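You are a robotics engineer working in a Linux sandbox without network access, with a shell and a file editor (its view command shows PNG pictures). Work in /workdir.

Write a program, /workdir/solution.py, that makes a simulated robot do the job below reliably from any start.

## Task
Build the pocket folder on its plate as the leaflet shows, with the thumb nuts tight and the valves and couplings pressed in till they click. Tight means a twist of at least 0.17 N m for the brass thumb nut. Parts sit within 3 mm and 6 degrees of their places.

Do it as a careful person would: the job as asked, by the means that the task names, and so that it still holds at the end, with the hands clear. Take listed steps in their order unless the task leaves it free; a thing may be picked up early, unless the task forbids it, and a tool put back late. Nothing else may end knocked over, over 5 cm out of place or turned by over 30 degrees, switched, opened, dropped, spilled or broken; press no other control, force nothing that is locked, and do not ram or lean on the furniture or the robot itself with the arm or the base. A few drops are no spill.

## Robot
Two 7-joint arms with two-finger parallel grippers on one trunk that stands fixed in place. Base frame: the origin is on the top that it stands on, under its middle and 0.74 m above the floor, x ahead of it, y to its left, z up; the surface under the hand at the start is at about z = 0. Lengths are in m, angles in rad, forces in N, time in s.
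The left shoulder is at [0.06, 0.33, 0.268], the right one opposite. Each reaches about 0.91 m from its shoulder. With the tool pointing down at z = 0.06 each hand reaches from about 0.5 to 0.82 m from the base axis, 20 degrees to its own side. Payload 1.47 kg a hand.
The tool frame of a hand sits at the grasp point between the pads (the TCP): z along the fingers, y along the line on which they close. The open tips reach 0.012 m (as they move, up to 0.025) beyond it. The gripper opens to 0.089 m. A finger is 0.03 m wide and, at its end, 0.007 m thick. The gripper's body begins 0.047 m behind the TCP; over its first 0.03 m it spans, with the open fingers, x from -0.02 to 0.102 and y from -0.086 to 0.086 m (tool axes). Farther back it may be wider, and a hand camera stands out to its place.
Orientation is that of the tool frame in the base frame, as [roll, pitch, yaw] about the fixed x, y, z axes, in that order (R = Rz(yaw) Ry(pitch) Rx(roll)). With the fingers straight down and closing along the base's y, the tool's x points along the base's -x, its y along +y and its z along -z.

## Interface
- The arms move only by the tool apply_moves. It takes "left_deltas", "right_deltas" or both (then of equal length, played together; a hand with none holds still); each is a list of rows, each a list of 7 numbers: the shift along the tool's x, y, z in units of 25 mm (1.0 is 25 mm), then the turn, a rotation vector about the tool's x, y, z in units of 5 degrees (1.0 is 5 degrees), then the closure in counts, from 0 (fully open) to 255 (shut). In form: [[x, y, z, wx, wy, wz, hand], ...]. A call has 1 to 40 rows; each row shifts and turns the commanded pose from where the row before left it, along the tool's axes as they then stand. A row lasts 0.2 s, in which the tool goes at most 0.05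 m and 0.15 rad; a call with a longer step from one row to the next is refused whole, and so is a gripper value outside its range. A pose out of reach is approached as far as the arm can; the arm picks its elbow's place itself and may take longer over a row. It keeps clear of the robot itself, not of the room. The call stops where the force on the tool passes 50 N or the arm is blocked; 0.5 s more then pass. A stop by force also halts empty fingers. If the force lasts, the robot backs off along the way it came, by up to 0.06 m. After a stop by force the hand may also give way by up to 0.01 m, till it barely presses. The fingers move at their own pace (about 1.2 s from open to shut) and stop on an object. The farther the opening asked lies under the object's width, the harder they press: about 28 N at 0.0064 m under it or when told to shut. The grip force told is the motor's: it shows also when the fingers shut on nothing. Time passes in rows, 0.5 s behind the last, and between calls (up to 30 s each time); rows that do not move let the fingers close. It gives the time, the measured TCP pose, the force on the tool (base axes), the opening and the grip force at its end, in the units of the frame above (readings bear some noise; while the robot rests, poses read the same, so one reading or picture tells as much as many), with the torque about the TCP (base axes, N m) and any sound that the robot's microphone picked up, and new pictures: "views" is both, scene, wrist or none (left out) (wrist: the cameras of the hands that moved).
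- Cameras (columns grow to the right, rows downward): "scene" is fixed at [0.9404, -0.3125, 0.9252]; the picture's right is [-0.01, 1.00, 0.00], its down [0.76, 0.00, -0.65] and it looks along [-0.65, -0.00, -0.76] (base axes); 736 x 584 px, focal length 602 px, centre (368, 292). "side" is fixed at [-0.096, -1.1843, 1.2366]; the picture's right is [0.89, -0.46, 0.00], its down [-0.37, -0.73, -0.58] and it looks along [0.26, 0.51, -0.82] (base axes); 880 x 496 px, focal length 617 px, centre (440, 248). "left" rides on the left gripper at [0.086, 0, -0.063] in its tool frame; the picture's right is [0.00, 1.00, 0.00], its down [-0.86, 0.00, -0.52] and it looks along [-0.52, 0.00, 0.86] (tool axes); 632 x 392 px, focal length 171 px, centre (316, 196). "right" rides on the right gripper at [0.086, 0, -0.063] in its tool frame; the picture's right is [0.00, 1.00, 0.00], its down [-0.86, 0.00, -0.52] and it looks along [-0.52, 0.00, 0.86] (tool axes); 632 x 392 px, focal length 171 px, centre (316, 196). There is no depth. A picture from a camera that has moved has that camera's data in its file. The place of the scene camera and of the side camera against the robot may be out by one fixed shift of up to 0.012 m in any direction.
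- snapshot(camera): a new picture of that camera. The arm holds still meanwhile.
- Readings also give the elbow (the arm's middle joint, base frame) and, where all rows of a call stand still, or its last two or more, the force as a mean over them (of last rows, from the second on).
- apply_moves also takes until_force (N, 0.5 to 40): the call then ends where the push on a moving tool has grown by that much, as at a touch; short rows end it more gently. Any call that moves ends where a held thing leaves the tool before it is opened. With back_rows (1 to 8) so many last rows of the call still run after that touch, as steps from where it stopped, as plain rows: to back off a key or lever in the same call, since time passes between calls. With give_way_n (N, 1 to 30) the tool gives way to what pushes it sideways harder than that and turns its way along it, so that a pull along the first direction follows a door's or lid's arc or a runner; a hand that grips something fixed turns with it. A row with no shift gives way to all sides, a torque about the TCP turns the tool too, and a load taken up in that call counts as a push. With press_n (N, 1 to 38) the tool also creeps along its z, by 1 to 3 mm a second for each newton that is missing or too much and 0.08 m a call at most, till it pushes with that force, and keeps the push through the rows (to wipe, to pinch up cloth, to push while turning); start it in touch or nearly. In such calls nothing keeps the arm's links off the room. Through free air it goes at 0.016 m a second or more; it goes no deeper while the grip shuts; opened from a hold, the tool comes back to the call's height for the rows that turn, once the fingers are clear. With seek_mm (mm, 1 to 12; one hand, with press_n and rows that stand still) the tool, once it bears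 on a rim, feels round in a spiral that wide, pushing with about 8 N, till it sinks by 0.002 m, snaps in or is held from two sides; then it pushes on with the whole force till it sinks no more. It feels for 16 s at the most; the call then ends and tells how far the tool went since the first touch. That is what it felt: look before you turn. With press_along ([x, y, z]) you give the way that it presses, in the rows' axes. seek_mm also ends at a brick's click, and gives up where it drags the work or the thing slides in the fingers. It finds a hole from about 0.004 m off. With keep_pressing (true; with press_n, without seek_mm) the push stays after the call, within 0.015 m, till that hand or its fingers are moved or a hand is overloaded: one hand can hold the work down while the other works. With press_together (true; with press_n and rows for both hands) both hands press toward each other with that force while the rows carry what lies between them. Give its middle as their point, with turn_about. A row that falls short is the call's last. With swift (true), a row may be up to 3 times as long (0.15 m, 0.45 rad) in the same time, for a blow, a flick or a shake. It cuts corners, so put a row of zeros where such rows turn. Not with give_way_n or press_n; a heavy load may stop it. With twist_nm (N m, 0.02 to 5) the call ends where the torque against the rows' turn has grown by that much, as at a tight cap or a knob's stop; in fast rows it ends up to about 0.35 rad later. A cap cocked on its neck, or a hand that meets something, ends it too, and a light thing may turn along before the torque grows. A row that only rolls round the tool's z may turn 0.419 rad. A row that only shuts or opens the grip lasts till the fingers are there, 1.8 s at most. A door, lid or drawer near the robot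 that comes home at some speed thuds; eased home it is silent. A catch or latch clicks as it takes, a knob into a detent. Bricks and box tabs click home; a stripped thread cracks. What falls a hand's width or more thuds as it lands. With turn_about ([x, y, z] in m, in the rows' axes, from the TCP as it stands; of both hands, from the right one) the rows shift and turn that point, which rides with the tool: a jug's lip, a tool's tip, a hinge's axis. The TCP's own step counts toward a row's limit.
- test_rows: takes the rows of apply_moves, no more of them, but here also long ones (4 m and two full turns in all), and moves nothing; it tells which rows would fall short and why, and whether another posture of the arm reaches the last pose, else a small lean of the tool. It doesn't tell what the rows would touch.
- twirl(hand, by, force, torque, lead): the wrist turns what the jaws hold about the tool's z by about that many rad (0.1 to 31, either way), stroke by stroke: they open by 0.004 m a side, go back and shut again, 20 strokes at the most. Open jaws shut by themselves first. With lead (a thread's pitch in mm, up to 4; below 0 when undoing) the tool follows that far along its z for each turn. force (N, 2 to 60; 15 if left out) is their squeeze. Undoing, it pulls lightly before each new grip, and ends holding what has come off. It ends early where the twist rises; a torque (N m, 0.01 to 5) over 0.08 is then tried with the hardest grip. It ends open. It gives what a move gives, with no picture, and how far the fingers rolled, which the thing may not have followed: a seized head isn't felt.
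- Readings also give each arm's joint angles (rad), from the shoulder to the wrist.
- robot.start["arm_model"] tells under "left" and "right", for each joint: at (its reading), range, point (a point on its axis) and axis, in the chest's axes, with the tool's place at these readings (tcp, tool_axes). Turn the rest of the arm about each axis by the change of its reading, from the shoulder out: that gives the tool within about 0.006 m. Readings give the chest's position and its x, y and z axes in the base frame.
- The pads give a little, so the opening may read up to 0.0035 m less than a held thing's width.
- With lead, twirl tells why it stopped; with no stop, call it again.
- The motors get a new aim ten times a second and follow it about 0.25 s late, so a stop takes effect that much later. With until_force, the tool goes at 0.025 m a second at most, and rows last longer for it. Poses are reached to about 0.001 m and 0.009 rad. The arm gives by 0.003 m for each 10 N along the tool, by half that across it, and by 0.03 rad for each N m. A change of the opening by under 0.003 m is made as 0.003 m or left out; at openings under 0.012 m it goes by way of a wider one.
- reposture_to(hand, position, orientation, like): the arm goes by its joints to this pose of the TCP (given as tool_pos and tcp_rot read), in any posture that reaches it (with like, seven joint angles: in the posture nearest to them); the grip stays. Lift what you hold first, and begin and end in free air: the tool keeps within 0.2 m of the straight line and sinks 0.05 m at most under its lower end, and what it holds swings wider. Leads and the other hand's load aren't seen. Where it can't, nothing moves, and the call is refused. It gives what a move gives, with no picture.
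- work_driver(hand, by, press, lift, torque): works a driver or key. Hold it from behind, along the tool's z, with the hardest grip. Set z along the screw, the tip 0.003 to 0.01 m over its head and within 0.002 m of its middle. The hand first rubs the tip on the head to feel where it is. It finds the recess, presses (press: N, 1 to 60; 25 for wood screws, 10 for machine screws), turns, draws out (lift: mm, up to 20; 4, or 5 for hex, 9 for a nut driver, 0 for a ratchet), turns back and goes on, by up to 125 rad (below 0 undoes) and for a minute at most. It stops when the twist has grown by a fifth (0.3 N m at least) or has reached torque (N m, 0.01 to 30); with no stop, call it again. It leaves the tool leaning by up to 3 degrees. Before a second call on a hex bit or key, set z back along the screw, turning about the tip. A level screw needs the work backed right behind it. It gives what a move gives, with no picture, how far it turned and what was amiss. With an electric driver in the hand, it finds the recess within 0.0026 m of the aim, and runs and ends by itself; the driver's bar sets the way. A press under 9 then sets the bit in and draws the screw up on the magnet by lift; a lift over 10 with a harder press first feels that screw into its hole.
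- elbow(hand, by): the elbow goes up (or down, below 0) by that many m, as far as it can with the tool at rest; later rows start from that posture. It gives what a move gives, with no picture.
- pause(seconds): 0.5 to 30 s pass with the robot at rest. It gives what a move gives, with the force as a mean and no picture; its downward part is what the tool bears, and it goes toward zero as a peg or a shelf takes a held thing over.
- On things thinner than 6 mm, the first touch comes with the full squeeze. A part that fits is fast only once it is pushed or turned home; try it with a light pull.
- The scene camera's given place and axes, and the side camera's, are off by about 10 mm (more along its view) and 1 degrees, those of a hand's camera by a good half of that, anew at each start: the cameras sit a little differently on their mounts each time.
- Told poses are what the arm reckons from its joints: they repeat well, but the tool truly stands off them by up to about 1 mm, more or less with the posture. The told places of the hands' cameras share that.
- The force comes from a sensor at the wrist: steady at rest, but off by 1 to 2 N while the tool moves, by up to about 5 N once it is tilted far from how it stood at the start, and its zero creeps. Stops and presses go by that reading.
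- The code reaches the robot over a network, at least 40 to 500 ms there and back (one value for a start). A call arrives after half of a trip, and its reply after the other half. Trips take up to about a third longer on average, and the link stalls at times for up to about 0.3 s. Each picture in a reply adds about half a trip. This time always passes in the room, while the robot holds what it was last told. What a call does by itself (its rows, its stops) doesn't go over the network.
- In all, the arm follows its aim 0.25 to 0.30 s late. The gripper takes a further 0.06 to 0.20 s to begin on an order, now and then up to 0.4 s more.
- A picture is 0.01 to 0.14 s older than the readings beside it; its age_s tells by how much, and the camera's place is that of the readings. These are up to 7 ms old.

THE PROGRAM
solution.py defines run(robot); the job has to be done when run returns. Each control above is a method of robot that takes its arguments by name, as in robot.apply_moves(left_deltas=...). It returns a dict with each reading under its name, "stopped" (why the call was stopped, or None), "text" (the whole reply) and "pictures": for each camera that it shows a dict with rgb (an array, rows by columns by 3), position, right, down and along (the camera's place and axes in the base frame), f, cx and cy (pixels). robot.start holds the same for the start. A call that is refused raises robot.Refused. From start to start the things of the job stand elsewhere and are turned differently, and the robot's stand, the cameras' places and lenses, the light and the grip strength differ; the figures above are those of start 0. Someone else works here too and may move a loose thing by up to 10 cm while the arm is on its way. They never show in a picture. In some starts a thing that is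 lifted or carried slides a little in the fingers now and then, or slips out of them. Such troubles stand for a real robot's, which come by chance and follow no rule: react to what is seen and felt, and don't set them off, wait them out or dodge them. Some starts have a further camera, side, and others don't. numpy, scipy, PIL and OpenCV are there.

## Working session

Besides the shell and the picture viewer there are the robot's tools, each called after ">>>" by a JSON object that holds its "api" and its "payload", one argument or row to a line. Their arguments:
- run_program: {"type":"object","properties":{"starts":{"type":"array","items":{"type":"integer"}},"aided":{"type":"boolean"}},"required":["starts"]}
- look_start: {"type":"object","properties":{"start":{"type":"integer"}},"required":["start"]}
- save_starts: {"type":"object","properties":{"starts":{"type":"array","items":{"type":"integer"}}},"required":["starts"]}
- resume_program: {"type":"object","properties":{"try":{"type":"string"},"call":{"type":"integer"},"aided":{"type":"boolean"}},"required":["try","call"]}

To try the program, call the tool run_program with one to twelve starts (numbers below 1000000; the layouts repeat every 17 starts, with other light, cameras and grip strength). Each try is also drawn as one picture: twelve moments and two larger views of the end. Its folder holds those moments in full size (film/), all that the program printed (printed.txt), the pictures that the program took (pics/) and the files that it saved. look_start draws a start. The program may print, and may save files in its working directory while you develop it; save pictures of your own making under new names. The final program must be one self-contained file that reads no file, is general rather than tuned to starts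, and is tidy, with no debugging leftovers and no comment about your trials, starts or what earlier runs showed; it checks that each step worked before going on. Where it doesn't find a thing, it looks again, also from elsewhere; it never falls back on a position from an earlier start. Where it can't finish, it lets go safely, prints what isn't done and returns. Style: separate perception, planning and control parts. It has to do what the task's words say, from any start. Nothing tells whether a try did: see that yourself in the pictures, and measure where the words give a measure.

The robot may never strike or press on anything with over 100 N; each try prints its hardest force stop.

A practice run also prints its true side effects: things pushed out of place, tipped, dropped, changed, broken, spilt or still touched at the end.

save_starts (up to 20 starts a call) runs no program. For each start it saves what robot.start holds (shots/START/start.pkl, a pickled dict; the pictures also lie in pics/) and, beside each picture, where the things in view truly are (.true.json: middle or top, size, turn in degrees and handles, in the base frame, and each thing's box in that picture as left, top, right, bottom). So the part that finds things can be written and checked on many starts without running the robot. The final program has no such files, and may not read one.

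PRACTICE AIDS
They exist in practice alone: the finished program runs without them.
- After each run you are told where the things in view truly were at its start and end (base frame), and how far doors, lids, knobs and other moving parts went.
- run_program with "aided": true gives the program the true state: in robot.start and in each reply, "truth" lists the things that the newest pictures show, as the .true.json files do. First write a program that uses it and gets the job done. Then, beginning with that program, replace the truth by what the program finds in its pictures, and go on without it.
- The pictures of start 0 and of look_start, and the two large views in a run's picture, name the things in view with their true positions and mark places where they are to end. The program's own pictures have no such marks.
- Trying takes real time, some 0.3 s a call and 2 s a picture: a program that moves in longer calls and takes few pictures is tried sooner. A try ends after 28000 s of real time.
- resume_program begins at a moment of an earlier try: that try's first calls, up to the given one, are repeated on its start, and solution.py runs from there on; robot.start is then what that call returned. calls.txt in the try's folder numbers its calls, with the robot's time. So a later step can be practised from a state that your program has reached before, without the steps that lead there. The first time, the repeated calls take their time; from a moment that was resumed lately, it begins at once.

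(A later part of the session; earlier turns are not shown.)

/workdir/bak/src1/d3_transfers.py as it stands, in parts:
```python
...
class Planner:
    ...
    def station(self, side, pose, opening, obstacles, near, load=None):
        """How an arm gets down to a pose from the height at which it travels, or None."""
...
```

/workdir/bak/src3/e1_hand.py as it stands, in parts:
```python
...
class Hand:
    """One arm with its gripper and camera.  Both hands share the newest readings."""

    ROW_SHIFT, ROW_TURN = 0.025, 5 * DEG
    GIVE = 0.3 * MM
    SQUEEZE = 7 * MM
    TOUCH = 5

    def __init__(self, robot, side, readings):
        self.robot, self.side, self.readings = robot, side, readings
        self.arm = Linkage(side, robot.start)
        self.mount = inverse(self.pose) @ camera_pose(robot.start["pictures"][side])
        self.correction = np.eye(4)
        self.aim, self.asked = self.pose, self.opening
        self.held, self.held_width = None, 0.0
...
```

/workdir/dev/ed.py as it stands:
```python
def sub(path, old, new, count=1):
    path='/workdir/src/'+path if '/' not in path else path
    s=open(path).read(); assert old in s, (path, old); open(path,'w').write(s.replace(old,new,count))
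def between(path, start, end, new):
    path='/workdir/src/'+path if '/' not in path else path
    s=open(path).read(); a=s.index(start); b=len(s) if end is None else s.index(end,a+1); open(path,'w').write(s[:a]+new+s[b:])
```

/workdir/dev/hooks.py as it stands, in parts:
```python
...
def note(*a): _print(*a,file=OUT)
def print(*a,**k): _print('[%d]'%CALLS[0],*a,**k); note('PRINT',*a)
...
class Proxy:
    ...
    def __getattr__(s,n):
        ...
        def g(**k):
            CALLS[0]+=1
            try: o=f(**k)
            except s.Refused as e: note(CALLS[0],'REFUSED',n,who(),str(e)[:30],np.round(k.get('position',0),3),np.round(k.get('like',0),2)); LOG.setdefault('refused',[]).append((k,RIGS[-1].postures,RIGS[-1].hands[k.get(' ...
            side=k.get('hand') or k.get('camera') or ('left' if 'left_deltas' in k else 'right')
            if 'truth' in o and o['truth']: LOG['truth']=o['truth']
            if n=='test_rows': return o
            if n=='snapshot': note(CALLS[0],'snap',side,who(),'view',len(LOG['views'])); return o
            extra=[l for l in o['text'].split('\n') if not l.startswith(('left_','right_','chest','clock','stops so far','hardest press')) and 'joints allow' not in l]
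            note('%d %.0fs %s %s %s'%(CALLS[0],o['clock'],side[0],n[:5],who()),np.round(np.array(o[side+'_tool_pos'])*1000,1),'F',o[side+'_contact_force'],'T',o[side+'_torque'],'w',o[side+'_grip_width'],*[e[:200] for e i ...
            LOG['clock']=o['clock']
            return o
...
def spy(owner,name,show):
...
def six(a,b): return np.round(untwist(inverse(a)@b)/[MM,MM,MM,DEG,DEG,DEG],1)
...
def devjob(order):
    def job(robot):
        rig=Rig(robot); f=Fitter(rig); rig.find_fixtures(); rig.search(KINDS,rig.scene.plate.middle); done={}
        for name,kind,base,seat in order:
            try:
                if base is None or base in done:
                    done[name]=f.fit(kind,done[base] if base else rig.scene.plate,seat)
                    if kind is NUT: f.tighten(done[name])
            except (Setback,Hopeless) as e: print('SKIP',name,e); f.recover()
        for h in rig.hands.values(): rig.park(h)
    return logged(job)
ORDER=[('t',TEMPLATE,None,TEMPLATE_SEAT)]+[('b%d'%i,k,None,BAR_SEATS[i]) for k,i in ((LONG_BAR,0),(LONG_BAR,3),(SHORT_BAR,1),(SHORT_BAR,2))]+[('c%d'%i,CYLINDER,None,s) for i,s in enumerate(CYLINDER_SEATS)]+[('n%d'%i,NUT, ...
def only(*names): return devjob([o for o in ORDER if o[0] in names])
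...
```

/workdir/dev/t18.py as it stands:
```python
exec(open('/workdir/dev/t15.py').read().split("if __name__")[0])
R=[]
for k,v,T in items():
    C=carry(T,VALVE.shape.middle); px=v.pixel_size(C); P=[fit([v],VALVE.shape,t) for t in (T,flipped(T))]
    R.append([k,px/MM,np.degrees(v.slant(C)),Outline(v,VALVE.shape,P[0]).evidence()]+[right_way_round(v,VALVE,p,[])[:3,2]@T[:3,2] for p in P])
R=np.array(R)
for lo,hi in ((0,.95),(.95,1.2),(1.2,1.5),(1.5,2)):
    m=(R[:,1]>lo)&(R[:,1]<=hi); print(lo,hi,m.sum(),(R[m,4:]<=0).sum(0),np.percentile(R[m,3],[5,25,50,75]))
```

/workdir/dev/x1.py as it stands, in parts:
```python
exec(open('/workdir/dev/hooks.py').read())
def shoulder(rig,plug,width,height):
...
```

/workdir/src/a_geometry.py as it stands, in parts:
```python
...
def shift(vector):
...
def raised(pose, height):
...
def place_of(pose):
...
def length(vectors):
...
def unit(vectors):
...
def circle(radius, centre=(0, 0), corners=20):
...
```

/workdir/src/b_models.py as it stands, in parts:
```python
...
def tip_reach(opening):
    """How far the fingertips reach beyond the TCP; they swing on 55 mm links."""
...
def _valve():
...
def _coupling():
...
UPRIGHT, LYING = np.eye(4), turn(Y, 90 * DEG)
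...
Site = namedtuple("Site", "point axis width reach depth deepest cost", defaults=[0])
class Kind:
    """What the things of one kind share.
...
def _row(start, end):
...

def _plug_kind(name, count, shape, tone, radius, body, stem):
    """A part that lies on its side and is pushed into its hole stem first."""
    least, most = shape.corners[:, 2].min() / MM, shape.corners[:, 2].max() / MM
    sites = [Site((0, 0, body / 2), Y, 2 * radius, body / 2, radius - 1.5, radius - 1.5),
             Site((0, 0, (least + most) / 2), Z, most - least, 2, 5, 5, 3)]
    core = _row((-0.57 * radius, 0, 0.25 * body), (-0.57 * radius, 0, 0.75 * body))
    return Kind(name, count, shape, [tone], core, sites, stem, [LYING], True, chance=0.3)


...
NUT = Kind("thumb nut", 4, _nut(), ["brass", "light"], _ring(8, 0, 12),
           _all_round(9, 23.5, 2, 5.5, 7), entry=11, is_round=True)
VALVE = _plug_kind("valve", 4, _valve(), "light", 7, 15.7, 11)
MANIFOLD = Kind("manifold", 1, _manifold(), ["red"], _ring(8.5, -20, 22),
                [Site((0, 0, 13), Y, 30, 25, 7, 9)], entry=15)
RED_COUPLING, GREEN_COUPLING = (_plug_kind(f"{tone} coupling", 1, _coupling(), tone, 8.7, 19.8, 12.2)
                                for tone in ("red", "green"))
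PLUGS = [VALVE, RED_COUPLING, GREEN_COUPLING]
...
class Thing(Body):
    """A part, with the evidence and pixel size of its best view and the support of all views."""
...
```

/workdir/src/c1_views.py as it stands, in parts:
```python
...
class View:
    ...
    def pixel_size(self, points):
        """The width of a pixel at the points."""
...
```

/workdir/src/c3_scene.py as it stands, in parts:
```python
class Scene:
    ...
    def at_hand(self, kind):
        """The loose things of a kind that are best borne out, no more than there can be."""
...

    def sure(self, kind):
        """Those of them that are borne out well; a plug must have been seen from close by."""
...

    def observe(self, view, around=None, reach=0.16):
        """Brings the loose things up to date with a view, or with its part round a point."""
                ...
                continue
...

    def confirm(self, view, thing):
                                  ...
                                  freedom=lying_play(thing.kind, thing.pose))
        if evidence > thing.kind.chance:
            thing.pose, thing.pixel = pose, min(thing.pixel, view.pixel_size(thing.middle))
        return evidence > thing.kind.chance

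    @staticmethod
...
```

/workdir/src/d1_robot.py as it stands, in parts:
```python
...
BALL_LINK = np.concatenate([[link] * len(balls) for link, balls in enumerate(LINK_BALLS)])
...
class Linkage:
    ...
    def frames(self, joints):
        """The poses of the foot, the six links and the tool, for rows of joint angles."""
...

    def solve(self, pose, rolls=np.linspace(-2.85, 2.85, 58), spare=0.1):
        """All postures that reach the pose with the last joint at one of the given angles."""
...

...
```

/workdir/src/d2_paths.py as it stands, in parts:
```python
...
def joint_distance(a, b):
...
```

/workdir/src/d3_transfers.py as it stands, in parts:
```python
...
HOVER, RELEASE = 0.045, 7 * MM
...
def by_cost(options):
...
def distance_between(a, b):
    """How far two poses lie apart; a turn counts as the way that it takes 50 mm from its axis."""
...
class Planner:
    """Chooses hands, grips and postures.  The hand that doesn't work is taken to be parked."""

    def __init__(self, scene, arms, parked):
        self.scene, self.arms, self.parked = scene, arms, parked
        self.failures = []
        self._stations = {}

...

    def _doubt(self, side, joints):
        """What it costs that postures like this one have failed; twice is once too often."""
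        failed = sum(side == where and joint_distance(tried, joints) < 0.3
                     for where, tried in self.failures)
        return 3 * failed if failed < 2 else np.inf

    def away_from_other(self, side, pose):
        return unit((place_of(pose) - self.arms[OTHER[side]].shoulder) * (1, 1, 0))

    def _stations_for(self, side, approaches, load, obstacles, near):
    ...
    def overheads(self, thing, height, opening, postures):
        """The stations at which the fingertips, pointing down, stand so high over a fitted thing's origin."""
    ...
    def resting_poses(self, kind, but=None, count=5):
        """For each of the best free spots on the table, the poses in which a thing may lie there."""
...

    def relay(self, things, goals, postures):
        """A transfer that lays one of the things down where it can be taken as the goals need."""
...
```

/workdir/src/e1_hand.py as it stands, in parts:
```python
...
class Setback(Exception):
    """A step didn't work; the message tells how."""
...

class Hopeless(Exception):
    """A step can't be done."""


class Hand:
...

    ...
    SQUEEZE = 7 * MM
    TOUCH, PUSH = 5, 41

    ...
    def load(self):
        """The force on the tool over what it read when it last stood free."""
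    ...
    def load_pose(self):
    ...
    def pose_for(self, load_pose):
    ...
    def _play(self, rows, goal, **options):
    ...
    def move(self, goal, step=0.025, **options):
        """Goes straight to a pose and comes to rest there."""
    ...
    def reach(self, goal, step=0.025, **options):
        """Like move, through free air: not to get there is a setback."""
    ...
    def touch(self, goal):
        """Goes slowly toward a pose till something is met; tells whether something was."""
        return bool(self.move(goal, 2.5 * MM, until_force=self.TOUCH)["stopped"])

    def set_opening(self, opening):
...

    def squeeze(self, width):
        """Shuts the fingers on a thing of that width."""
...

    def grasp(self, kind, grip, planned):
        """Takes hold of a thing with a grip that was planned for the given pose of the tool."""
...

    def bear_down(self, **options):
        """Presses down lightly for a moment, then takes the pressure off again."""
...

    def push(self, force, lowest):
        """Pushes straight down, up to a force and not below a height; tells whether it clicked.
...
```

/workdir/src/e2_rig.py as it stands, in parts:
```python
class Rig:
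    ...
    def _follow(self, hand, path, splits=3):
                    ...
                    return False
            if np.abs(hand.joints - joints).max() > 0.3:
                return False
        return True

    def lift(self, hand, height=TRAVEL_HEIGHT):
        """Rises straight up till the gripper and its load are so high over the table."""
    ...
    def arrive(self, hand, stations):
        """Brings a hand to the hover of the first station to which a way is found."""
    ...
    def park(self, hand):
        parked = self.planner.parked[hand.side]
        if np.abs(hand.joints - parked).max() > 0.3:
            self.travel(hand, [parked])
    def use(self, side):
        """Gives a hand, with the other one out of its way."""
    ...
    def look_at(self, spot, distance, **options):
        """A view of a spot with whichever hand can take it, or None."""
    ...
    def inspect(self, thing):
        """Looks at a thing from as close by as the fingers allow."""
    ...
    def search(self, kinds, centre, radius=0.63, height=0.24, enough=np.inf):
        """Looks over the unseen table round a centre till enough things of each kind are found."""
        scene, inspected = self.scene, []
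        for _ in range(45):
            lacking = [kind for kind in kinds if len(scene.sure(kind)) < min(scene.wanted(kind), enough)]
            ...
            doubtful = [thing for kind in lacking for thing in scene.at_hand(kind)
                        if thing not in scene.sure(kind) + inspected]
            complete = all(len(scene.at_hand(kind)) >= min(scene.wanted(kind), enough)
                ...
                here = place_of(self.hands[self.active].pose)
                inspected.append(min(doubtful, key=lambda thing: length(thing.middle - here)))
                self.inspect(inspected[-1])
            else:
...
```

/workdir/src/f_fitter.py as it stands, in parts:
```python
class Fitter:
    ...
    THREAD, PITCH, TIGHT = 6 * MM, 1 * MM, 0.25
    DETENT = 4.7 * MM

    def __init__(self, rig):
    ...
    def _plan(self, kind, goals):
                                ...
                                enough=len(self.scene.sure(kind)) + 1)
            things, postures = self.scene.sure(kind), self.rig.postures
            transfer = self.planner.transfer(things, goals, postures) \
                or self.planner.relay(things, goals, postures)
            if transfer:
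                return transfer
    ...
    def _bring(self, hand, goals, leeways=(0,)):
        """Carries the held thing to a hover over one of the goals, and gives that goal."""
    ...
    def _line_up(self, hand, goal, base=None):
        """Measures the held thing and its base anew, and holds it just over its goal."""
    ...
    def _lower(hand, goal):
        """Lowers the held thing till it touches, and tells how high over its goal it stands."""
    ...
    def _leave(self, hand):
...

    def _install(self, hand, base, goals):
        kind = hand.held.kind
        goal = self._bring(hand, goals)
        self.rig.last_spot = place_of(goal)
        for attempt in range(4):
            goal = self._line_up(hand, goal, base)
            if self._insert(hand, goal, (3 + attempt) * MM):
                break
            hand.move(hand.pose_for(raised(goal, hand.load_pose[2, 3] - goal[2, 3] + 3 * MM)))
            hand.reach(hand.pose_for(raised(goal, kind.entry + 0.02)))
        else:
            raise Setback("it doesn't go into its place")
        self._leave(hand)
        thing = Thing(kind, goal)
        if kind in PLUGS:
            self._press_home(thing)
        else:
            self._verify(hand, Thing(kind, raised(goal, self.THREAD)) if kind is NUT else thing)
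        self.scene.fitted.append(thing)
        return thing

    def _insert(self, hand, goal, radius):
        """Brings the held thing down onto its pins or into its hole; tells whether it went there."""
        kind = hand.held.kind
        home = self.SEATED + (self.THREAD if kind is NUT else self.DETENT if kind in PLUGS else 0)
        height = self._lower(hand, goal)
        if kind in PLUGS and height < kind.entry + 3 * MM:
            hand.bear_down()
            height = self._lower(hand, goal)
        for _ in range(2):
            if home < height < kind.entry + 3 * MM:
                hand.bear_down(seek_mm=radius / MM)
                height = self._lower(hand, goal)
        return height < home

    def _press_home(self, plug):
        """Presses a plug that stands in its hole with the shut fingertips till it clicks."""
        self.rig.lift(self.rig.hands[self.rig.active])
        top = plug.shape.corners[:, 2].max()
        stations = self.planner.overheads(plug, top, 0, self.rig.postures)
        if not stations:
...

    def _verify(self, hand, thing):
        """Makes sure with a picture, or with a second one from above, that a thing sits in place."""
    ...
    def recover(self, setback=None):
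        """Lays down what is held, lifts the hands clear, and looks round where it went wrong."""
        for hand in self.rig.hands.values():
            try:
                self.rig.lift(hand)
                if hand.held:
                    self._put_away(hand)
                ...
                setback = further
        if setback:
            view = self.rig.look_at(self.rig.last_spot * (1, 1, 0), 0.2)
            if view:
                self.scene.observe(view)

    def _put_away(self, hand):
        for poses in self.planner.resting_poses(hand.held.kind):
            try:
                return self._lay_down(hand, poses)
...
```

```bash
cd /workdir && cp -r src bak/src4 && OMP_NUM_THREADS=1 python dev/t18.py && grep -h "# inspect valve\|# inspect .* coupling" runs/025_*/log.txt | awk '{for(i=1;i<=NF;i++){if($i=="px")px=$(i+1); if($i=="ev")ev=$(i+1); if($i=="sup")sup=$(i+1)}; if(px<0.8) print $3,sup,px,ev,$NF}' | sort -k4 -n | awk '{printf "%s/%s/%s/%s  ",$1,$2,$3,$4}'
```

```text
0 0.95 18 [0 0] [0.5109 0.5595 0.6042 0.6327]
0.95 1.2 46 [0 0] [0.3522 0.5064 0.542  0.576 ]
1.2 1.5 147 [13 13] [0.2904 0.4253 0.4721 0.5114]
1.5 2 125 [17 19] [0.314  0.3757 0.4039 0.4341]
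valve/-1/0.74/0.31  valve/-0/0.65/0.32  valve/4/0.60/0.34  valve/14/0.68/0.35  valve/16/0.59/0.37  valve/17/0.61/0.39  green/132/0.55/0.40  valve/1/0.61/0.43  valve/1/0.61/0.43  red/129/0.65/0.47  red/119/0.67/0.49  green/110/0.76/0.54  green/233/0.48/0.56  green/158/0.65/0.57  red/149/0.68/0.58  green/173/0.61/0.59  red/167/0.61/0.59  green/159/0.68/0.60  valve/70/0.74/0.60  valve/83/0.65/0.61  red/167/0.68/0.62  green/248/0.55/0.63  valve/78/0.74/0.63  valve/90/0.60/0.63  red/277/0.48/0.65  valve/106/0.59/0.65  red/430/0.56/0.66  red/435/0.52/0.66  valve/67/0.46/0.66  valve/94/0.69/0.66  red/165/0.47/0.67  valve/123/0.61/0.67  valve/76/0.49/0.67  red/194/0.45/0.68  valve/101/0.63/0.68  valve/103/0.62/0.68  valve/116/0.53/0.68  valve/82/0.53/0.68  valve/92/0.58/0.68  valve/112/0.59/0.69  valve/126/0.49/0.69  valve/137/0.49/0.69  valve/164/0.49/0.69  valve/75/0.70/0.69  valve/77/0.47/0.69  green/396/0.52/0.70  green/397/0.54/0.70  valve/111/0.59/0.70  valve/148/0.49/0.70  valve/97/0.60/0.70  valve/109/0.56/0.71  valve/115/0.47/0.71  valve/79/0.57/0.71  red/181/0.54/0.72  green/499/0.49/0.73  valve/93/0.57/0.73  valve/99/0.48/0.73  valve/101/0.53/0.74  valve/112/0.65/0.74  valve/96/0.57/0.74  valve/120/0.48/0.75  valve/222/0.48/0.75  valve/89/0.47/0.79  
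```

```bash
cd /workdir && python - <<'E'
exec(open('/workdir/dev/ed.py').read())
# --- models: where a plug is pressed
sub('b_models.py','''def _plug_kind(name, count, shape, tone, radius, body, stem):
    """A part that lies on its side and is pushed into its hole stem first."""
    least, most = shape.corners[:, 2].min() / MM, shape.corners[:, 2].max() / MM
    sites = [Site((0, 0, body / 2), Y, 2 * radius, body / 2, radius - 1.5, radius - 1.5),
             Site((0, 0, (least + most) / 2), Z, most - least, 2, 5, 5, 3)]
    core = _row((-0.57 * radius, 0, 0.25 * body), (-0.57 * radius, 0, 0.75 * body))
    return Kind(name, count, shape, [tone], core, sites, stem, [LYING], True, chance=0.3)
''','''class PlugKind(Kind):
    """A part that lies on its side and is pushed into its hole stem first.

    On the shoulder of its body stands a narrower neck.  Sizes are given in mm.
    """

    def __init__(self, name, count, shape, tone, radius, shoulder, neck):
        least, most = shape.corners[:, 2].min() / MM, shape.corners[:, 2].max() / MM
        sites = [Site((0, 0, shoulder / 2), Y, 2 * radius, shoulder / 2, radius - 1.5, radius - 1.5),
                 Site((0, 0, (least + most) / 2), Z, most - least, 2, 5, 5, 3)]
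        core = _row((-0.57 * radius, 0, 0.25 * shoulder), (-0.57 * radius, 0, 0.75 * shoulder))
        super().__init__(name, count, shape, [tone], core, sites, -least, [LYING], True, chance=0.3)
        self.shoulder, self.neck = shoulder * MM, neck * MM
''')
sub('b_models.py','_plug_kind("valve", 4, _valve(), "light", 7, 15.7, 11)','PlugKind("valve", 4, _valve(), "light", 7, 15.7, 10.8)')
sub('b_models.py','''(_plug_kind(f"{tone} coupling", 1, _coupling(), tone, 8.7, 19.8, 12.2)
''','''(PlugKind(f"{tone} coupling", 1, _coupling(), tone, 8.7, 19.8, 9.4)
''')
# --- scene
between('c3_scene.py','    def sure(self','    def observe','''    def is_sure(self, thing):
        """Whether a thing is borne out well; a plug must have been seen from close by."""
        if thing.kind in PLUGS:
            return thing.inspected and thing.support > 5 * self.SURE
        return thing.support > self.SURE

    def sure(self, kind):
        return [thing for thing in self.at_hand(kind) if self.is_sure(thing)]

    def forget(self, thing):
        self.loose = [other for other in self.loose if other is not thing]

''')
sub('c3_scene.py','''        if evidence > thing.kind.chance:
            thing.pose, thing.pixel = pose, min(thing.pixel, view.pixel_size(thing.middle))
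        return evidence > thing.kind.chance
''','''        if evidence < thing.kind.chance:
            self.forget(thing)
            return False
        thing.pose, thing.pixel = pose, min(thing.pixel, view.pixel_size(thing.middle))
        return True
''')
# --- rig
sub('e2_rig.py','''            self.scene.observe(view)
        thing.inspected = True
''','''            self.scene.observe(view)
        thing.inspected = True
        if not self.scene.is_sure(thing):
            self.scene.forget(thing)
''')
sub('e2_rig.py','''        scene, inspected = self.scene, []
''','''        scene = self.scene
''')
sub('e2_rig.py','''                        if thing not in scene.sure(kind) + inspected]''','''                        if not scene.is_sure(thing)]''')
sub('e2_rig.py','''                inspected.append(min(doubtful, key=lambda thing: length(thing.middle - here)))
                self.inspect(inspected[-1])''','''                self.inspect(min(doubtful, key=lambda thing: length(thing.middle - here)))''')
sub('e2_rig.py','''            if np.abs(hand.joints - joints).max() > 0.3:
                return False
        return True''','''            if not hand.arm.alike(hand.joints, joints):
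                return False
        return True''')
sub('e2_rig.py','''        if np.abs(hand.joints - parked).max() > 0.3:''','''        if not hand.arm.alike(hand.joints, parked):''')
sub('d1_robot.py','''    def solve(self''','''    def alike(self, a, b):
        """Whether two postures put the elbow and all beyond it in about the same place."""
        balls = self.balls(self.frames([a, b]))[:, BALL_LINK > 3]
        return length(balls[0] - balls[1]).max() < 0.05 and np.abs(a - b)[3:].max() < 0.4

    def solve(self''')
# --- planner
between('d3_transfers.py','    def _doubt(self','    def away_from_other','''    def _doubt(self, side, joints):
        """What it costs that a hand has failed near this pose; too many failures rule it out."""
        tool = self.arms[side].tool
        near = [tried for where, tried in self.failures
                if where == side and distance_between(tool(tried)[0], tool(joints)[0]) < 0.025]
        same = sum(joint_distance(tried, joints) < 0.3 for tried in near)
        return 2 * len(near) + same if same < 2 and len(near) < 4 else np.inf

''')
between('d3_transfers.py','    def relay(self',None,'''    def relay(self, things, goals, postures, worth):
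        """A transfer that lays one of the things down where the onward way costs less than worth."""
        for thing in things:
            for poses in self.resting_poses(thing.kind, but=thing):
                if not self.transfer([thing], poses, postures, 1):
                    continue
                onward = [(self.transfer([Thing(thing.kind, pose)], goals, postures, 2), pose)
                          for pose in poses]
                onward = by_cost((plan.cost, pose) for plan, pose in onward if plan and plan.cost < worth)
                for count in (2, len(onward)) if onward else ():
                    plan = self.transfer([thing], [pose for _, pose in onward[:count]], postures)
                    if plan and plan.cost < worth:
                        return plan
        return None

    def next_transfer(self, things, goals, postures):
        """The straight transfer, or a relay where there is none or it is awkward."""
        straight = self.transfer(things, goals, postures)
        if straight and straight.cost < self.AWKWARD:
            return straight
        return self.relay(things, goals, postures, straight.cost - 1.5 if straight else np.inf) or straight
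''')
sub('d3_transfers.py','''taken to be parked."""

''','''taken to be parked."""

    AWKWARD = 8.5

''')
sub('f_fitter.py','''            things, postures = self.scene.sure(kind), self.rig.postures
            transfer = self.planner.transfer(things, goals, postures) \\
                or self.planner.relay(things, goals, postures)
''','''            transfer = self.planner.next_transfer(self.scene.sure(kind), goals, self.rig.postures)
''')
# --- hand
sub('e1_hand.py','''        return bool(self.move(goal, 2.5 * MM, until_force=self.TOUCH)["stopped"])
''','''        start, way = self.aim, unit(place_of(goal) - place_of(self.aim))
        stopped = self.move(goal, 2.5 * MM, until_force=self.TOUCH)["stopped"] or ""
        if "row's line" in stopped:
            self.aim = shift(way * (way @ (place_of(self.pose) - place_of(start)))) @ start
        return bool(stopped)
''')
sub('e1_hand.py','TOUCH, PUSH = 5, 41','TOUCH = 5')
between('e1_hand.py','    def bear_down','    def push(','''    def feel_round(self, radius):
        """Feels for a pin under the held thing with a light pressure, then takes that off again."""
        self._play([np.zeros(6)] * 5, None, press_n=9, press_along=(-self.pose[2, :3]).tolist(),
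                   seek_mm=radius / MM)
        self.aim = raised(self.pose, -self.GIVE * max(self.load[2], 0))
        self.move(self.pose)

''')
# --- fitter
between('f_fitter.py','    def _install(self','    def _verify(self','''    def _install(self, hand, base, goals):
        kind = hand.held.kind
        goal = self._bring(hand, goals)
        for attempt in range(4):
            goal = self._line_up(hand, goal, base)
            if self._find_hole(hand, goal) if kind in PLUGS else self._find_pins(hand, goal, attempt):
                break
            hand.move(hand.pose_for(raised(goal, hand.load_pose[2, 3] - goal[2, 3] + 3 * MM)))
            hand.reach(hand.pose_for(raised(goal, kind.entry + 0.02)))
        else:
            raise Setback("it doesn't go into its place")
        thing = Thing(kind, goal)
        if kind in PLUGS:
            self._plug_in(hand, thing)
        else:
            self._leave(hand)
            self._verify(hand, Thing(kind, raised(goal, self.THREAD)) if kind is NUT else thing)
            self.scene.fitted.append(thing)
        return thing

    def _find_pins(self, hand, goal, attempt):
        """Brings the held thing down onto its pins; tells whether it went there."""
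        kind = hand.held.kind
        home = self.SEATED + (self.THREAD if kind is NUT else 0)
        height = self._lower(hand, goal)
        for _ in range(2):
            if home < height < kind.entry + 3 * MM:
                hand.feel_round((3 + attempt) * MM)
                height = self._lower(hand, goal)
        return height < home

    def _find_hole(self, hand, goal):
        """Tries the held plug at its hole and close round it; tells whether its stem went in."""
        entry = hand.held.kind.entry
        for x, y in np.vstack([(0, 0), circle(1.6 * MM, corners=6)[[0, 3, 1, 4, 2, 5]]]):
            hand.reach(hand.pose_for(shift((x, y, entry + 4 * MM)) @ goal))
            if self._lower(hand, goal) > entry + 3 * MM:
                return False
            if hand.load_pose[2, 3] - goal[2, 3] > entry - self.MOUTH:
                hand.push(self.NUDGE, hand.pose_for(raised(goal, self.DETENT))[2, 3])
            if hand.load_pose[2, 3] - goal[2, 3] < entry - self.MOUTH:
                return True
        return False

    def _plug_in(self, hand, plug):
        """Pushes a plug home as it is held, or where the grip is too weak for that, from above."""
        self.scene.fitted.append(plug)
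        try:
            clicked = hand.push(self.HELD_PUSH, hand.pose_for(raised(plug.pose, -MM))[2, 3])
        except Slip:
            clicked = False
        self._leave(hand)
        self.rig.lift(hand)
        used = []
        for _ in range(0 if clicked else 5):
            try:
                if self._press_home(plug, used):
                    return
            except Gone:
                self.scene.fitted.remove(plug)
                raise
            except Setback as setback:
                print(f"{plug.kind.name}: {setback}")
        if not clicked:
            raise Hopeless(f"a {plug.kind.name} stands in its hole but doesn't click")

    def _press_home(self, plug, used):
        """Takes a plug that stands in its hole by the neck and pushes; tells whether it is home.

        The fingers set it straight as they shut, so they come from another side each time.
        """
        kind, opening = plug.kind, 32 * MM
        height = kind.shoulder + tip_reach(kind.neck) - tip_reach(opening)
        self.rig.lift(self.rig.hands[self.rig.active])
        stations = self.planner.overheads(plug, height, opening, self.rig.postures)
        if not stations:
            raise Hopeless(f"no hand can press the {kind.name} in")
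        stations.sort(key=lambda station: station.cost + 3 * sum(
            (station.approach.pose[:3, 1] @ axis) ** 2 for axis in used[-1:]))
        hand = self.rig.use(stations[0].side)
        hand.set_opening(opening)
        home = self.rig.arrive(hand, [each for each in stations if each.side == hand.side]).approach.pose
        used.append(home[:3, 1])
        try:
            hand.touch(raised(home, self.DETENT + 4.5 * MM))
            hand.set_opening(kind.neck - hand.SQUEEZE)
            if hand.opening < kind.neck - 4 * MM:
                raise Gone("it doesn't stand in its hole")
            clicked = hand.push(self.FULL_PUSH, home[2, 3] - 1.5 * MM)
            return clicked or -MM < hand.pose[2, 3] - home[2, 3] < 2.2 * MM
        finally:
            hand.set_opening(opening)
            hand.move(raised(home, HOVER))

''')
sub('f_fitter.py','    DETENT = 4.7 * MM\n','    MOUTH, DETENT = 2.3 * MM, 4.7 * MM\n    NUDGE, HELD_PUSH, FULL_PUSH = 8, 24, 41\n')
sub('e1_hand.py','''class Hopeless(''','''class Gone(Setback):
    """A part is not where it was left."""


class Hopeless(''')
sub('f_fitter.py','''        if setback:
            view = self.rig.look_at(self.rig.last_spot''','''        if setback:
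            view = self.rig.look_at(self.rig.last_spot''')
sub('f_fitter.py','''        for hand in self.rig.hands.values():
            try:
                self.rig.lift(hand)
''','''        self.rig.last_spot = place_of(self.rig.hands[self.rig.active].pose)
        for hand in self.rig.hands.values():
            try:
                self.rig.lift(hand)
''')
sub('/workdir/dev/hooks.py',"except s.Refused as e: note(","except s.Refused as e: CALLS[0]-=1; note(")
sub('/workdir/dev/hooks.py',"""            except (Setback,Hopeless) as e: print('SKIP',name,e); f.recover()
""","""            except (Setback,Hopeless) as e:
                print('STOP',name,e); return
""")
E
cat >> dev/spies.py <<'E'
spy(Fitter,'_find_hole',lambda r,s,hand,goal:'%s off %s'%(r,six(goal,hand.load_pose)))
E
cat > solution.py <<'E'
exec(open('/workdir/dev/hooks.py').read())
run=only('b0','c0','v0','m','r','g')
E
python -c "exec(open('solution.py').read())" && rm -rf src_used log.txt; grep -n "bear_down\|PUSH" src/*.py
```

```text
src/f_fitter.py:10:    NUDGE, HELD_PUSH, FULL_PUSH = 8, 24, 41
src/f_fitter.py:163:            clicked = hand.push(self.HELD_PUSH, hand.pose_for(raised(plug.pose, -MM))[2, 3])
src/f_fitter.py:203:            clicked = hand.push(self.FULL_PUSH, home[2, 3] - 1.5 * MM)
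```

```bash
cd /workdir && python - <<'E'
exec(open('/workdir/dev/ed.py').read())
sub('f_fitter.py','''            hand.touch(raised(home, self.DETENT + 4.5 * MM))
            hand.set_opening(kind.neck - hand.SQUEEZE)
            if hand.opening < kind.neck - 4 * MM:
                raise Gone("it doesn't stand in its hole")
''','''            for height in (self.DETENT + 2 * MM, kind.entry):
                hand.set_opening(opening)
                hand.reach(raised(home, height), until_force=hand.TOUCH)
                if hand.shut_on(kind.neck) < kind.neck + 2 * MM:
                    break
            if hand.opening < kind.neck - 4 * MM:
                raise Gone("it doesn't stand in its hole")
''')
between('e1_hand.py','    def squeeze(self','    def grasp(','''    def shut_on(self, width):
        """Shuts the fingers as on a thing of that width, and tells where they have stopped."""
        self.set_opening(width - self.SQUEEZE)
        if self.opening > width + 2 * MM:
            self._play([np.zeros(6)] * 4, self.aim)
        return self.opening

    def squeeze(self, width):
        if not -4 * MM < self.shut_on(width) - width < 2 * MM:
            raise Setback(f"the fingers shut to {self.opening / MM:.1f} mm, not {width / MM:.1f} mm")

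''')
E
python -c "exec(open('solution.py').read())" && rm -rf src_used log.txt
```

```text
(no output)
```

>>> {"api": "run_program", "payload": {
  "starts": [43,44,45,46,47,48,36,53],
  "aided": true
}}

```text
start 43: the program ran to its end; ended at 834 s after 459 calls; force stops 0; side effects: none; picture: runs/029_start43/film.png
truly, at the start (base frame, m): pocket template middle [0.386, 0.405, 0.013], turned -171.0 degrees; long folding bar middle [0.232, 0.389, 0.014], turned 68.0 degrees; air cylinder middle [0.118, 0.035, 0.015], turned 32.0 degrees; short folding bar middle [0.528, 0.566, 0.014], turned -76.0 degrees; air cylinder middle [0.32, -0.203, 0.015], turned -174.0 degrees; short folding bar middle [0.131, 0.23, 0.014], turned 124.0 degrees; air cylinder middle [0.095, -0.133, 0.015], turned 20.0 degrees; long folding bar middle [0.047, 0.515, 0.014], turned -24.0 degrees; air cylinder middle [0.346, -0.293, 0.015], turned 109.0 degrees; air manifold middle [0.333, 0.581, 0.011], turned -11.0 degrees; brass thumb nut middle [0.545, -0.087, 0.007], turned -18.0 degrees; throttle valve middle [0.26, -0.228, 0.007], turned 69.0 degrees; brass thumb nut middle [0.29, -0.391, 0.007], turned -87.0 degrees; throttle valve middle [0.365, -0.476, 0.007], turned -76.0 degrees; brass thumb nut middle [0.177, -0.126, 0.007], turned 94.0 degrees; throttle valve middle [0.512, -0.336, 0.007], turned -33.0 degrees
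truly, at the end (base frame, m): pocket template middle [0.386, 0.405, 0.013], turned -171.0 degrees; long folding bar middle [0.358, 0.181, 0.028], turned 3.0 degrees; air cylinder middle [0.118, 0.035, 0.015], turned 32.0 degrees; short folding bar middle [0.528, 0.566, 0.014], turned -76.0 degrees; air cylinder middle [0.32, -0.203, 0.015], turned -174.0 degrees; short folding bar middle [0.131, 0.23, 0.014], turned 124.0 degrees; air cylinder middle [0.356, 0.22, 0.029], turned 3.0 degrees; long folding bar middle [-0.02, 0.462, 0.014], turned -28.0 degrees; air cylinder middle [0.346, -0.293, 0.015], turned 109.0 degrees; air manifold middle [0.448, 0.101, 0.025], turned -90.0 degrees; brass thumb nut middle [0.545, -0.087, 0.007], turned -18.0 degrees; throttle valve middle [0.26, -0.228, 0.007], turned 69.0 degrees; brass thumb nut middle [0.29, -0.391, 0.007], turned -87.0 degrees; throttle valve middle [0.356, 0.218, 0.052], turned -67.0 degrees; brass thumb nut middle [0.177, -0.126, 0.007], turned 94.0 degrees; throttle valve middle [0.512, -0.336, 0.007], turned -33.0 degrees
[128] long bar: it doesn't lie where it was seen
[455] fitted 6, clock 834 cpu 141 real 1013 views 63

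start 44: the program ran to its end; ended at 903 s after 447 calls; force stops 0; side effects: none; picture: runs/029_start44/film.png
truly, at the start (base frame, m): pocket template middle [0.466, 0.436, 0.013], turned 157.0 degrees; long folding bar middle [0.263, 0.385, 0.014], turned -53.0 degrees; air cylinder middle [0.354, -0.361, 0.015], turned -177.0 degrees; short folding bar middle [0.339, 0.599, 0.014], turned 114.0 degrees; air cylinder middle [0.054, -0.12, 0.015], turned -132.0 degrees; short folding bar middle [0.027, 0.142, 0.014], turned -23.0 degrees; air cylinder middle [0.105, -0.202, 0.015], turned 76.0 degrees; long folding bar middle [0.125, 0.462, 0.014], turned -143.0 degrees; air cylinder middle [0.228, -0.264, 0.015], turned -153.0 degrees; air manifold middle [0.24, 0.573, 0.011], turned 121.0 degrees; brass thumb nut middle [0.47, -0.036, 0.007], turned -164.0 degrees; throttle valve middle [0.474, -0.16, 0.007], turned 40.0 degrees; brass thumb nut middle [0.238, -0.129, 0.007], turned 3.0 degrees; throttle valve middle [0.375, -0.096, 0.007], turned -178.0 degrees; brass thumb nut middle [0.471, -0.091, 0.007], turned 174.0 degrees; throttle valve middle [0.175, -0.41, 0.007], turned -66.0 degrees
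truly, at the end (base frame, m): pocket template middle [0.466, 0.436, 0.013], turned 157.0 degrees; long folding bar middle [0.307, 0.182, 0.028], turned 3.0 degrees; air cylinder middle [0.305, 0.22, 0.029], turned 3.0 degrees; short folding bar middle [0.339, 0.599, 0.014], turned 114.0 degrees; air cylinder middle [0.054, -0.12, 0.015], turned -132.0 degrees; short folding bar middle [0.027, 0.142, 0.014], turned -23.0 degrees; air cylinder middle [0.105, -0.202, 0.015], turned 76.0 degrees; long folding bar middle [0.125, 0.462, 0.014], turned -143.0 degrees; air cylinder middle [0.228, -0.264, 0.015], turned -153.0 degrees; air manifold middle [0.399, 0.101, 0.025], turned -90.0 degrees; brass thumb nut middle [0.47, -0.036, 0.007], turned -164.0 degrees; throttle valve middle [0.474, -0.16, 0.007], turned 40.0 degrees; brass thumb nut middle [0.238, -0.129, 0.007], turned 3.0 degrees; throttle valve middle [0.375, -0.096, 0.007], turned -178.0 degrees; brass thumb nut middle [0.471, -0.091, 0.007], turned 174.0 degrees; throttle valve middle [0.175, -0.41, 0.007], turned -66.0 degrees
[133] valve: it lies otherwise than it seemed
[444] STOP r a red coupling stands in its hole but doesn't click
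[444] fitted 5, clock 903 cpu 78 real 1071 views 43

start 45: the program ran to its end; ended at 598 s after 312 calls; force stops 1, the hardest at 50 N; side effects: none; picture: runs/029_start45/film.png
truly, at the start (base frame, m): pocket template middle [0.463, 0.461, 0.013], turned 3.0 degrees; long folding bar middle [0.18, 0.505, 0.014], turned 96.0 degrees; air cylinder middle [0.118, 0.217, 0.015], turned 87.0 degrees; short folding bar middle [0.267, 0.563, 0.014], turned 134.0 degrees; air cylinder middle [0.097, -0.158, 0.015], turned 72.0 degrees; short folding bar middle [0.148, 0.384, 0.014], turned -67.0 degrees; air cylinder middle [0.489, -0.221, 0.015], turned 77.0 degrees; long folding bar middle [0.356, 0.471, 0.014], turned 83.0 degrees; air cylinder middle [0.076, 0.085, 0.015], turned -175.0 degrees; air manifold middle [0.18, 0.7, 0.011], turned -36.0 degrees; brass thumb nut middle [0.362, 0.001, 0.007], turned -14.0 degrees; throttle valve middle [0.136, -0.068, 0.007], turned -150.0 degrees; brass thumb nut middle [0.28, -0.035, 0.007], turned -170.0 degrees; throttle valve middle [0.191, -0.189, 0.007], turned 71.0 degrees; brass thumb nut middle [0.366, -0.143, 0.007], turned -86.0 degrees; throttle valve middle [0.517, 0.163, 0.007], turned -16.0 degrees
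truly, at the end (base frame, m): pocket template middle [0.463, 0.461, 0.013], turned 3.0 degrees; long folding bar middle [0.18, 0.505, 0.014], turned 96.0 degrees; air cylinder middle [0.118, 0.217, 0.015], turned 87.0 degrees; short folding bar middle [0.267, 0.563, 0.014], turned 134.0 degrees; air cylinder middle [0.097, -0.158, 0.015], turned 72.0 degrees; short folding bar middle [0.148, 0.384, 0.014], turned -67.0 degrees; air cylinder middle [0.357, 0.319, 0.029], turned 4.0 degrees; long folding bar middle [0.359, 0.281, 0.028], turned 3.0 degrees; air cylinder middle [0.076, 0.085, 0.015], turned -175.0 degrees; air manifold middle [0.449, 0.2, 0.025], turned -90.0 degrees; brass thumb nut middle [0.362, 0.001, 0.007], turned -14.0 degrees; throttle valve middle [0.136, -0.068, 0.007], turned -150.0 degrees; brass thumb nut middle [0.28, -0.035, 0.007], turned -170.0 degrees; throttle valve middle [0.357, 0.317, 0.051], turned -87.0 degrees; brass thumb nut middle [0.366, -0.143, 0.007], turned -86.0 degrees; throttle valve middle [0.517, 0.163, 0.007], turned -16.0 degrees
[312] fitted 6, clock 598 cpu 65 real 696 views 44

start 46: the program ran to its end; ended at 1012 s after 527 calls; force stops 0; side effects: none; picture: runs/029_start46/film.png
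truly, at the start (base frame, m): pocket template middle [0.435, 0.56, 0.013], turned -38.0 degrees; long folding bar middle [0.018, 0.512, 0.014], turned -80.0 degrees; air cylinder middle [0.327, -0.171, 0.015], turned -8.0 degrees; short folding bar middle [0.246, 0.696, 0.014], turned 145.0 degrees; air cylinder middle [0.096, 0.0, 0.015], turned 9.0 degrees; short folding bar middle [0.119, 0.491, 0.014], turned 173.0 degrees; air cylinder middle [0.285, -0.065, 0.015], turned 86.0 degrees; long folding bar middle [0.529, 0.782, 0.014], turned 143.0 degrees; air cylinder middle [0.246, -0.181, 0.015], turned 40.0 degrees; air manifold middle [0.311, 0.815, 0.011], turned 65.0 degrees; brass thumb nut middle [0.397, -0.114, 0.007], turned 96.0 degrees; throttle valve middle [0.517, 0.058, 0.007], turned 57.0 degrees; brass thumb nut middle [0.106, 0.24, 0.007], turned 129.0 degrees; throttle valve middle [0.467, -0.125, 0.007], turned -38.0 degrees; brass thumb nut middle [0.176, -0.012, 0.007], turned -116.0 degrees; throttle valve middle [0.208, 0.03, 0.007], turned -143.0 degrees
truly, at the end (base frame, m): pocket template middle [0.435, 0.56, 0.013], turned -38.0 degrees; long folding bar middle [0.359, 0.381, 0.028], turned 3.0 degrees; air cylinder middle [0.327, -0.171, 0.015], turned -8.0 degrees; short folding bar middle [0.246, 0.696, 0.014], turned 145.0 degrees; air cylinder middle [0.096, 0.0, 0.015], turned 9.0 degrees; short folding bar middle [0.119, 0.491, 0.014], turned 173.0 degrees; air cylinder middle [0.357, 0.42, 0.029], turned 3.0 degrees; long folding bar middle [0.529, 0.782, 0.014], turned 143.0 degrees; air cylinder middle [0.246, -0.181, 0.015], turned 40.0 degrees; air manifold middle [0.45, 0.3, 0.025], turned -90.0 degrees; brass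 thumb nut middle [0.397, -0.114, 0.007], turned 96.0 degrees; throttle valve middle [0.517, 0.058, 0.007], turned 57.0 degrees; brass thumb nut middle [0.106, 0.24, 0.007], turned 129.0 degrees; throttle valve middle [0.357, 0.417, 0.051], turned -87.0 degrees; brass thumb nut middle [0.176, -0.012, 0.007], turned -116.0 degrees; throttle valve middle [0.208, 0.03, 0.007], turned -143.0 degrees
[156] cylinder: the cylinder slipped out of the fingers
[352] red coupling: it doesn't stand in its hole
[522] STOP r no red coupling was found that can be taken
[522] fitted 4, clock 1012 cpu 176 real 1105 views 90

start 47: the program ran to its end; ended at 798 s after 392 calls; force stops 0; side effects: none; picture: runs/029_start47/film.png
truly, at the start (base frame, m): pocket template middle [0.444, 0.461, 0.013], turned -86.0 degrees; long folding bar middle [0.031, 0.156, 0.014], turned 75.0 degrees; air cylinder middle [0.284, -0.212, 0.015], turned -16.0 degrees; short folding bar middle [0.283, 0.392, 0.014], turned 54.0 degrees; air cylinder middle [0.504, -0.413, 0.015], turned 111.0 degrees; short folding bar middle [0.265, 0.494, 0.014], turned -119.0 degrees; air cylinder middle [0.576, -0.247, 0.015], turned -114.0 degrees; long folding bar middle [0.464, 0.342, 0.014], turned -162.0 degrees; air cylinder middle [0.334, -0.321, 0.015], turned -87.0 degrees; air manifold middle [0.298, 0.628, 0.011], turned 170.0 degrees; brass thumb nut middle [0.125, 0.213, 0.007], turned -132.0 degrees; throttle valve middle [0.116, -0.22, 0.007], turned -119.0 degrees; brass thumb nut middle [0.301, -0.473, 0.007], turned -10.0 degrees; throttle valve middle [0.107, -0.084, 0.007], turned 8.0 degrees; brass thumb nut middle [0.221, -0.275, 0.007], turned -75.0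 degrees; throttle valve middle [0.185, -0.426, 0.007], turned -102.0 degrees
truly, at the end (base frame, m): pocket template middle [0.444, 0.461, 0.013], turned -86.0 degrees; long folding bar middle [0.031, 0.156, 0.014], turned 75.0 degrees; air cylinder middle [0.284, -0.212, 0.015], turned -16.0 degrees; short folding bar middle [0.283, 0.392, 0.014], turned 54.0 degrees; air cylinder middle [0.452, -0.453, 0.015], turned 112.0 degrees; short folding bar middle [0.265, 0.494, 0.014], turned -119.0 degrees; air cylinder middle [0.356, 0.22, 0.029], turned 3.0 degrees; long folding bar middle [0.358, 0.182, 0.028], turned 3.0 degrees; air cylinder middle [0.334, -0.321, 0.015], turned -87.0 degrees; air manifold middle [0.544, 0.251, 0.015], turned -93.0 degrees; brass thumb nut middle [0.125, 0.213, 0.007], turned -132.0 degrees; throttle valve middle [0.116, -0.22, 0.007], turned -119.0 degrees; brass thumb nut middle [0.301, -0.473, 0.007], turned -10.0 degrees; throttle valve middle [0.107, -0.084, 0.007], turned 8.0 degrees; brass thumb nut middle [0.221, -0.275, 0.007], turned -75.0 degrees; throttle valve middle [0.185, -0.426, 0.007], turned -102.0 degrees
[235] manifold: the manifold slipped out of the fingers
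[392] STOP m no manifold was found that can be taken
[392] fitted 3, clock 798 cpu 138 real 879 views 72

start 48: the program ran to its end; ended at 644 s after 300 calls; force stops 0; side effects: none; picture: runs/029_start48/film.png
truly, at the start (base frame, m): pocket template middle [0.369, 0.479, 0.013], turned -4.0 degrees; long folding bar middle [0.261, 0.725, 0.014], turned -14.0 degrees; air cylinder middle [0.035, -0.142, 0.015], turned -31.0 degrees; short folding bar middle [0.377, 0.622, 0.014], turned -177.0 degrees; air cylinder middle [0.321, -0.119, 0.015], turned -170.0 degrees; short folding bar middle [0.231, 0.575, 0.014], turned -32.0 degrees; air cylinder middle [0.229, -0.117, 0.015], turned -140.0 degrees; long folding bar middle [0.089, 0.53, 0.014], turned -157.0 degrees; air cylinder middle [0.609, -0.071, 0.015], turned -159.0 degrees; air manifold middle [0.489, 0.608, 0.011], turned 8.0 degrees; brass thumb nut middle [0.133, 0.251, 0.007], turned -101.0 degrees; throttle valve middle [0.137, -0.082, 0.007], turned 127.0 degrees; brass thumb nut middle [0.124, -0.229, 0.007], turned 9.0 degrees; throttle valve middle [0.349, -0.23, 0.007], turned -141.0 degrees; brass thumb nut middle [0.295, -0.293, 0.007], turned 143.0 degrees; throttle valve middle [0.28, -0.044, 0.007], turned -68.0 degrees
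truly, at the end (base frame, m): pocket template middle [0.369, 0.479, 0.013], turned -4.0 degrees; long folding bar middle [0.358, 0.282, 0.028], turned 3.0 degrees; air cylinder middle [0.04, -0.142, 0.015], turned -33.0 degrees; short folding bar middle [0.377, 0.622, 0.014], turned -177.0 degrees; air cylinder middle [0.321, -0.119, 0.015], turned -170.0 degrees; short folding bar middle [0.231, 0.575, 0.014], turned -32.0 degrees; air cylinder middle [0.356, 0.32, 0.029], turned 3.0 degrees; long folding bar middle [0.089, 0.53, 0.014], turned -157.0 degrees; air cylinder middle [0.609, -0.071, 0.015], turned -159.0 degrees; air manifold middle [0.449, 0.199, 0.025], turned -90.0 degrees; brass thumb nut middle [0.133, 0.251, 0.007], turned -101.0 degrees; throttle valve middle [0.137, -0.082, 0.007], turned 127.0 degrees; brass thumb nut middle [0.124, -0.229, 0.007], turned 9.0 degrees; throttle valve middle [0.349, -0.23, 0.007], turned -141.0 degrees; brass thumb nut middle [0.295, -0.293, 0.007], turned 143.0 degrees; throttle valve middle [0.356, 0.318, 0.051], turned -79.0 degrees
[297] STOP r no red coupling was found that can be taken
[297] fitted 4, clock 643 cpu 98 real 717 views 54

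start 36: the program ran to its end; ended at 765 s after 383 calls; force stops 0; side effects: none; picture: runs/029_start36/film.png
truly, at the start (base frame, m): pocket template middle [0.642, 0.349, 0.013], turned -8.0 degrees; long folding bar middle [0.487, 0.434, 0.014], turned -86.0 degrees; air cylinder middle [0.179, 0.319, 0.015], turned 140.0 degrees; short folding bar middle [0.585, 0.479, 0.014], turned -152.0 degrees; air cylinder middle [0.154, 0.078, 0.015], turned 43.0 degrees; short folding bar middle [0.239, 0.469, 0.014], turned 40.0 degrees; air cylinder middle [-0.169, 0.029, 0.015], turned -132.0 degrees; long folding bar middle [0.316, 0.587, 0.014], turned -119.0 degrees; air cylinder middle [0.002, 0.167, 0.015], turned -125.0 degrees; air manifold middle [0.524, 0.614, 0.011], turned -38.0 degrees; brass thumb nut middle [0.051, -0.067, 0.007], turned -167.0 degrees; throttle valve middle [0.147, -0.002, 0.007], turned -68.0 degrees; brass thumb nut middle [0.117, -0.034, 0.007], turned -145.0 degrees; throttle valve middle [-0.037, -0.105, 0.007], turned -128.0 degrees; brass thumb nut middle [0.098, 0.251, 0.007], turned -43.0 degrees; throttle valve middle [0.207, 0.006, 0.007], turned -25.0 degrees
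truly, at the end (base frame, m): pocket template middle [0.642, 0.349, 0.013], turned -8.0 degrees; long folding bar middle [0.453, 0.228, 0.028], turned -42.0 degrees; air cylinder middle [0.179, 0.319, 0.015], turned 140.0 degrees; short folding bar middle [0.585, 0.479, 0.014], turned -152.0 degrees; air cylinder middle [0.478, 0.257, 0.029], turned -41.0 degrees; short folding bar middle [0.239, 0.469, 0.014], turned 40.0 degrees; air cylinder middle [-0.169, 0.029, 0.015], turned -132.0 degrees; long folding bar middle [0.316, 0.587, 0.014], turned -119.0 degrees; air cylinder middle [0.002, 0.167, 0.015], turned -125.0 degrees; air manifold middle [0.459, 0.106, 0.025], turned -135.0 degrees; brass thumb nut middle [0.051, -0.067, 0.007], turned -167.0 degrees; throttle valve middle [0.477, 0.255, 0.051], turned -80.0 degrees; brass thumb nut middle [0.117, -0.034, 0.007], turned -145.0 degrees; throttle valve middle [-0.037, -0.105, 0.007], turned -128.0 degrees; brass thumb nut middle [0.098, 0.251, 0.007], turned -43.0 degrees; throttle valve middle [0.207, 0.006, 0.007], turned -25.0 degrees
[378] fitted 6, clock 765 cpu 94 real 889 views 52

start 53: the program ran to its end; ended at 616 s after 363 calls; force stops 1, the hardest at 50 N; side effects: none; picture: runs/029_start53/film.png
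truly, at the start (base frame, m): pocket template middle [0.642, 0.349, 0.013], turned -8.0 degrees; long folding bar middle [0.487, 0.434, 0.014], turned -86.0 degrees; air cylinder middle [0.179, 0.319, 0.015], turned 140.0 degrees; short folding bar middle [0.585, 0.479, 0.014], turned -152.0 degrees; air cylinder middle [0.154, 0.078, 0.015], turned 43.0 degrees; short folding bar middle [0.239, 0.469, 0.014], turned 40.0 degrees; air cylinder middle [-0.169, 0.029, 0.015], turned -132.0 degrees; long folding bar middle [0.316, 0.587, 0.014], turned -119.0 degrees; air cylinder middle [0.002, 0.167, 0.015], turned -125.0 degrees; air manifold middle [0.524, 0.614, 0.011], turned -38.0 degrees; brass thumb nut middle [0.051, -0.067, 0.007], turned -167.0 degrees; throttle valve middle [0.147, -0.002, 0.007], turned -68.0 degrees; brass thumb nut middle [0.117, -0.034, 0.007], turned -145.0 degrees; throttle valve middle [-0.037, -0.105, 0.007], turned -128.0 degrees; brass thumb nut middle [0.098, 0.251, 0.007], turned -43.0 degrees; throttle valve middle [0.207, 0.006, 0.007], turned -25.0 degrees
truly, at the end (base frame, m): pocket template middle [0.642, 0.349, 0.013], turned -8.0 degrees; long folding bar middle [0.452, 0.228, 0.028], turned -42.0 degrees; air cylinder middle [0.179, 0.319, 0.015], turned 140.0 degrees; short folding bar middle [0.585, 0.479, 0.014], turned -152.0 degrees; air cylinder middle [0.478, 0.257, 0.029], turned -42.0 degrees; short folding bar middle [0.239, 0.469, 0.014], turned 40.0 degrees; air cylinder middle [-0.169, 0.029, 0.015], turned -132.0 degrees; long folding bar middle [0.316, 0.587, 0.014], turned -119.0 degrees; air cylinder middle [0.002, 0.167, 0.015], turned -125.0 degrees; air manifold middle [0.459, 0.107,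 0.025], turned -135.0 degrees; brass thumb nut middle [0.051, -0.067, 0.007], turned -167.0 degrees; throttle valve middle [0.477, 0.255, 0.051], turned -98.0 degrees; brass thumb nut middle [0.117, -0.034, 0.007], turned -145.0 degrees; throttle valve middle [-0.037, -0.105, 0.007], turned -128.0 degrees; brass thumb nut middle [0.098, 0.251, 0.007], turned -43.0 degrees; throttle valve middle [0.207, 0.006, 0.007], turned -25.0 degrees
[360] fitted 6, clock 616 cpu 79 real 751 views 45
```

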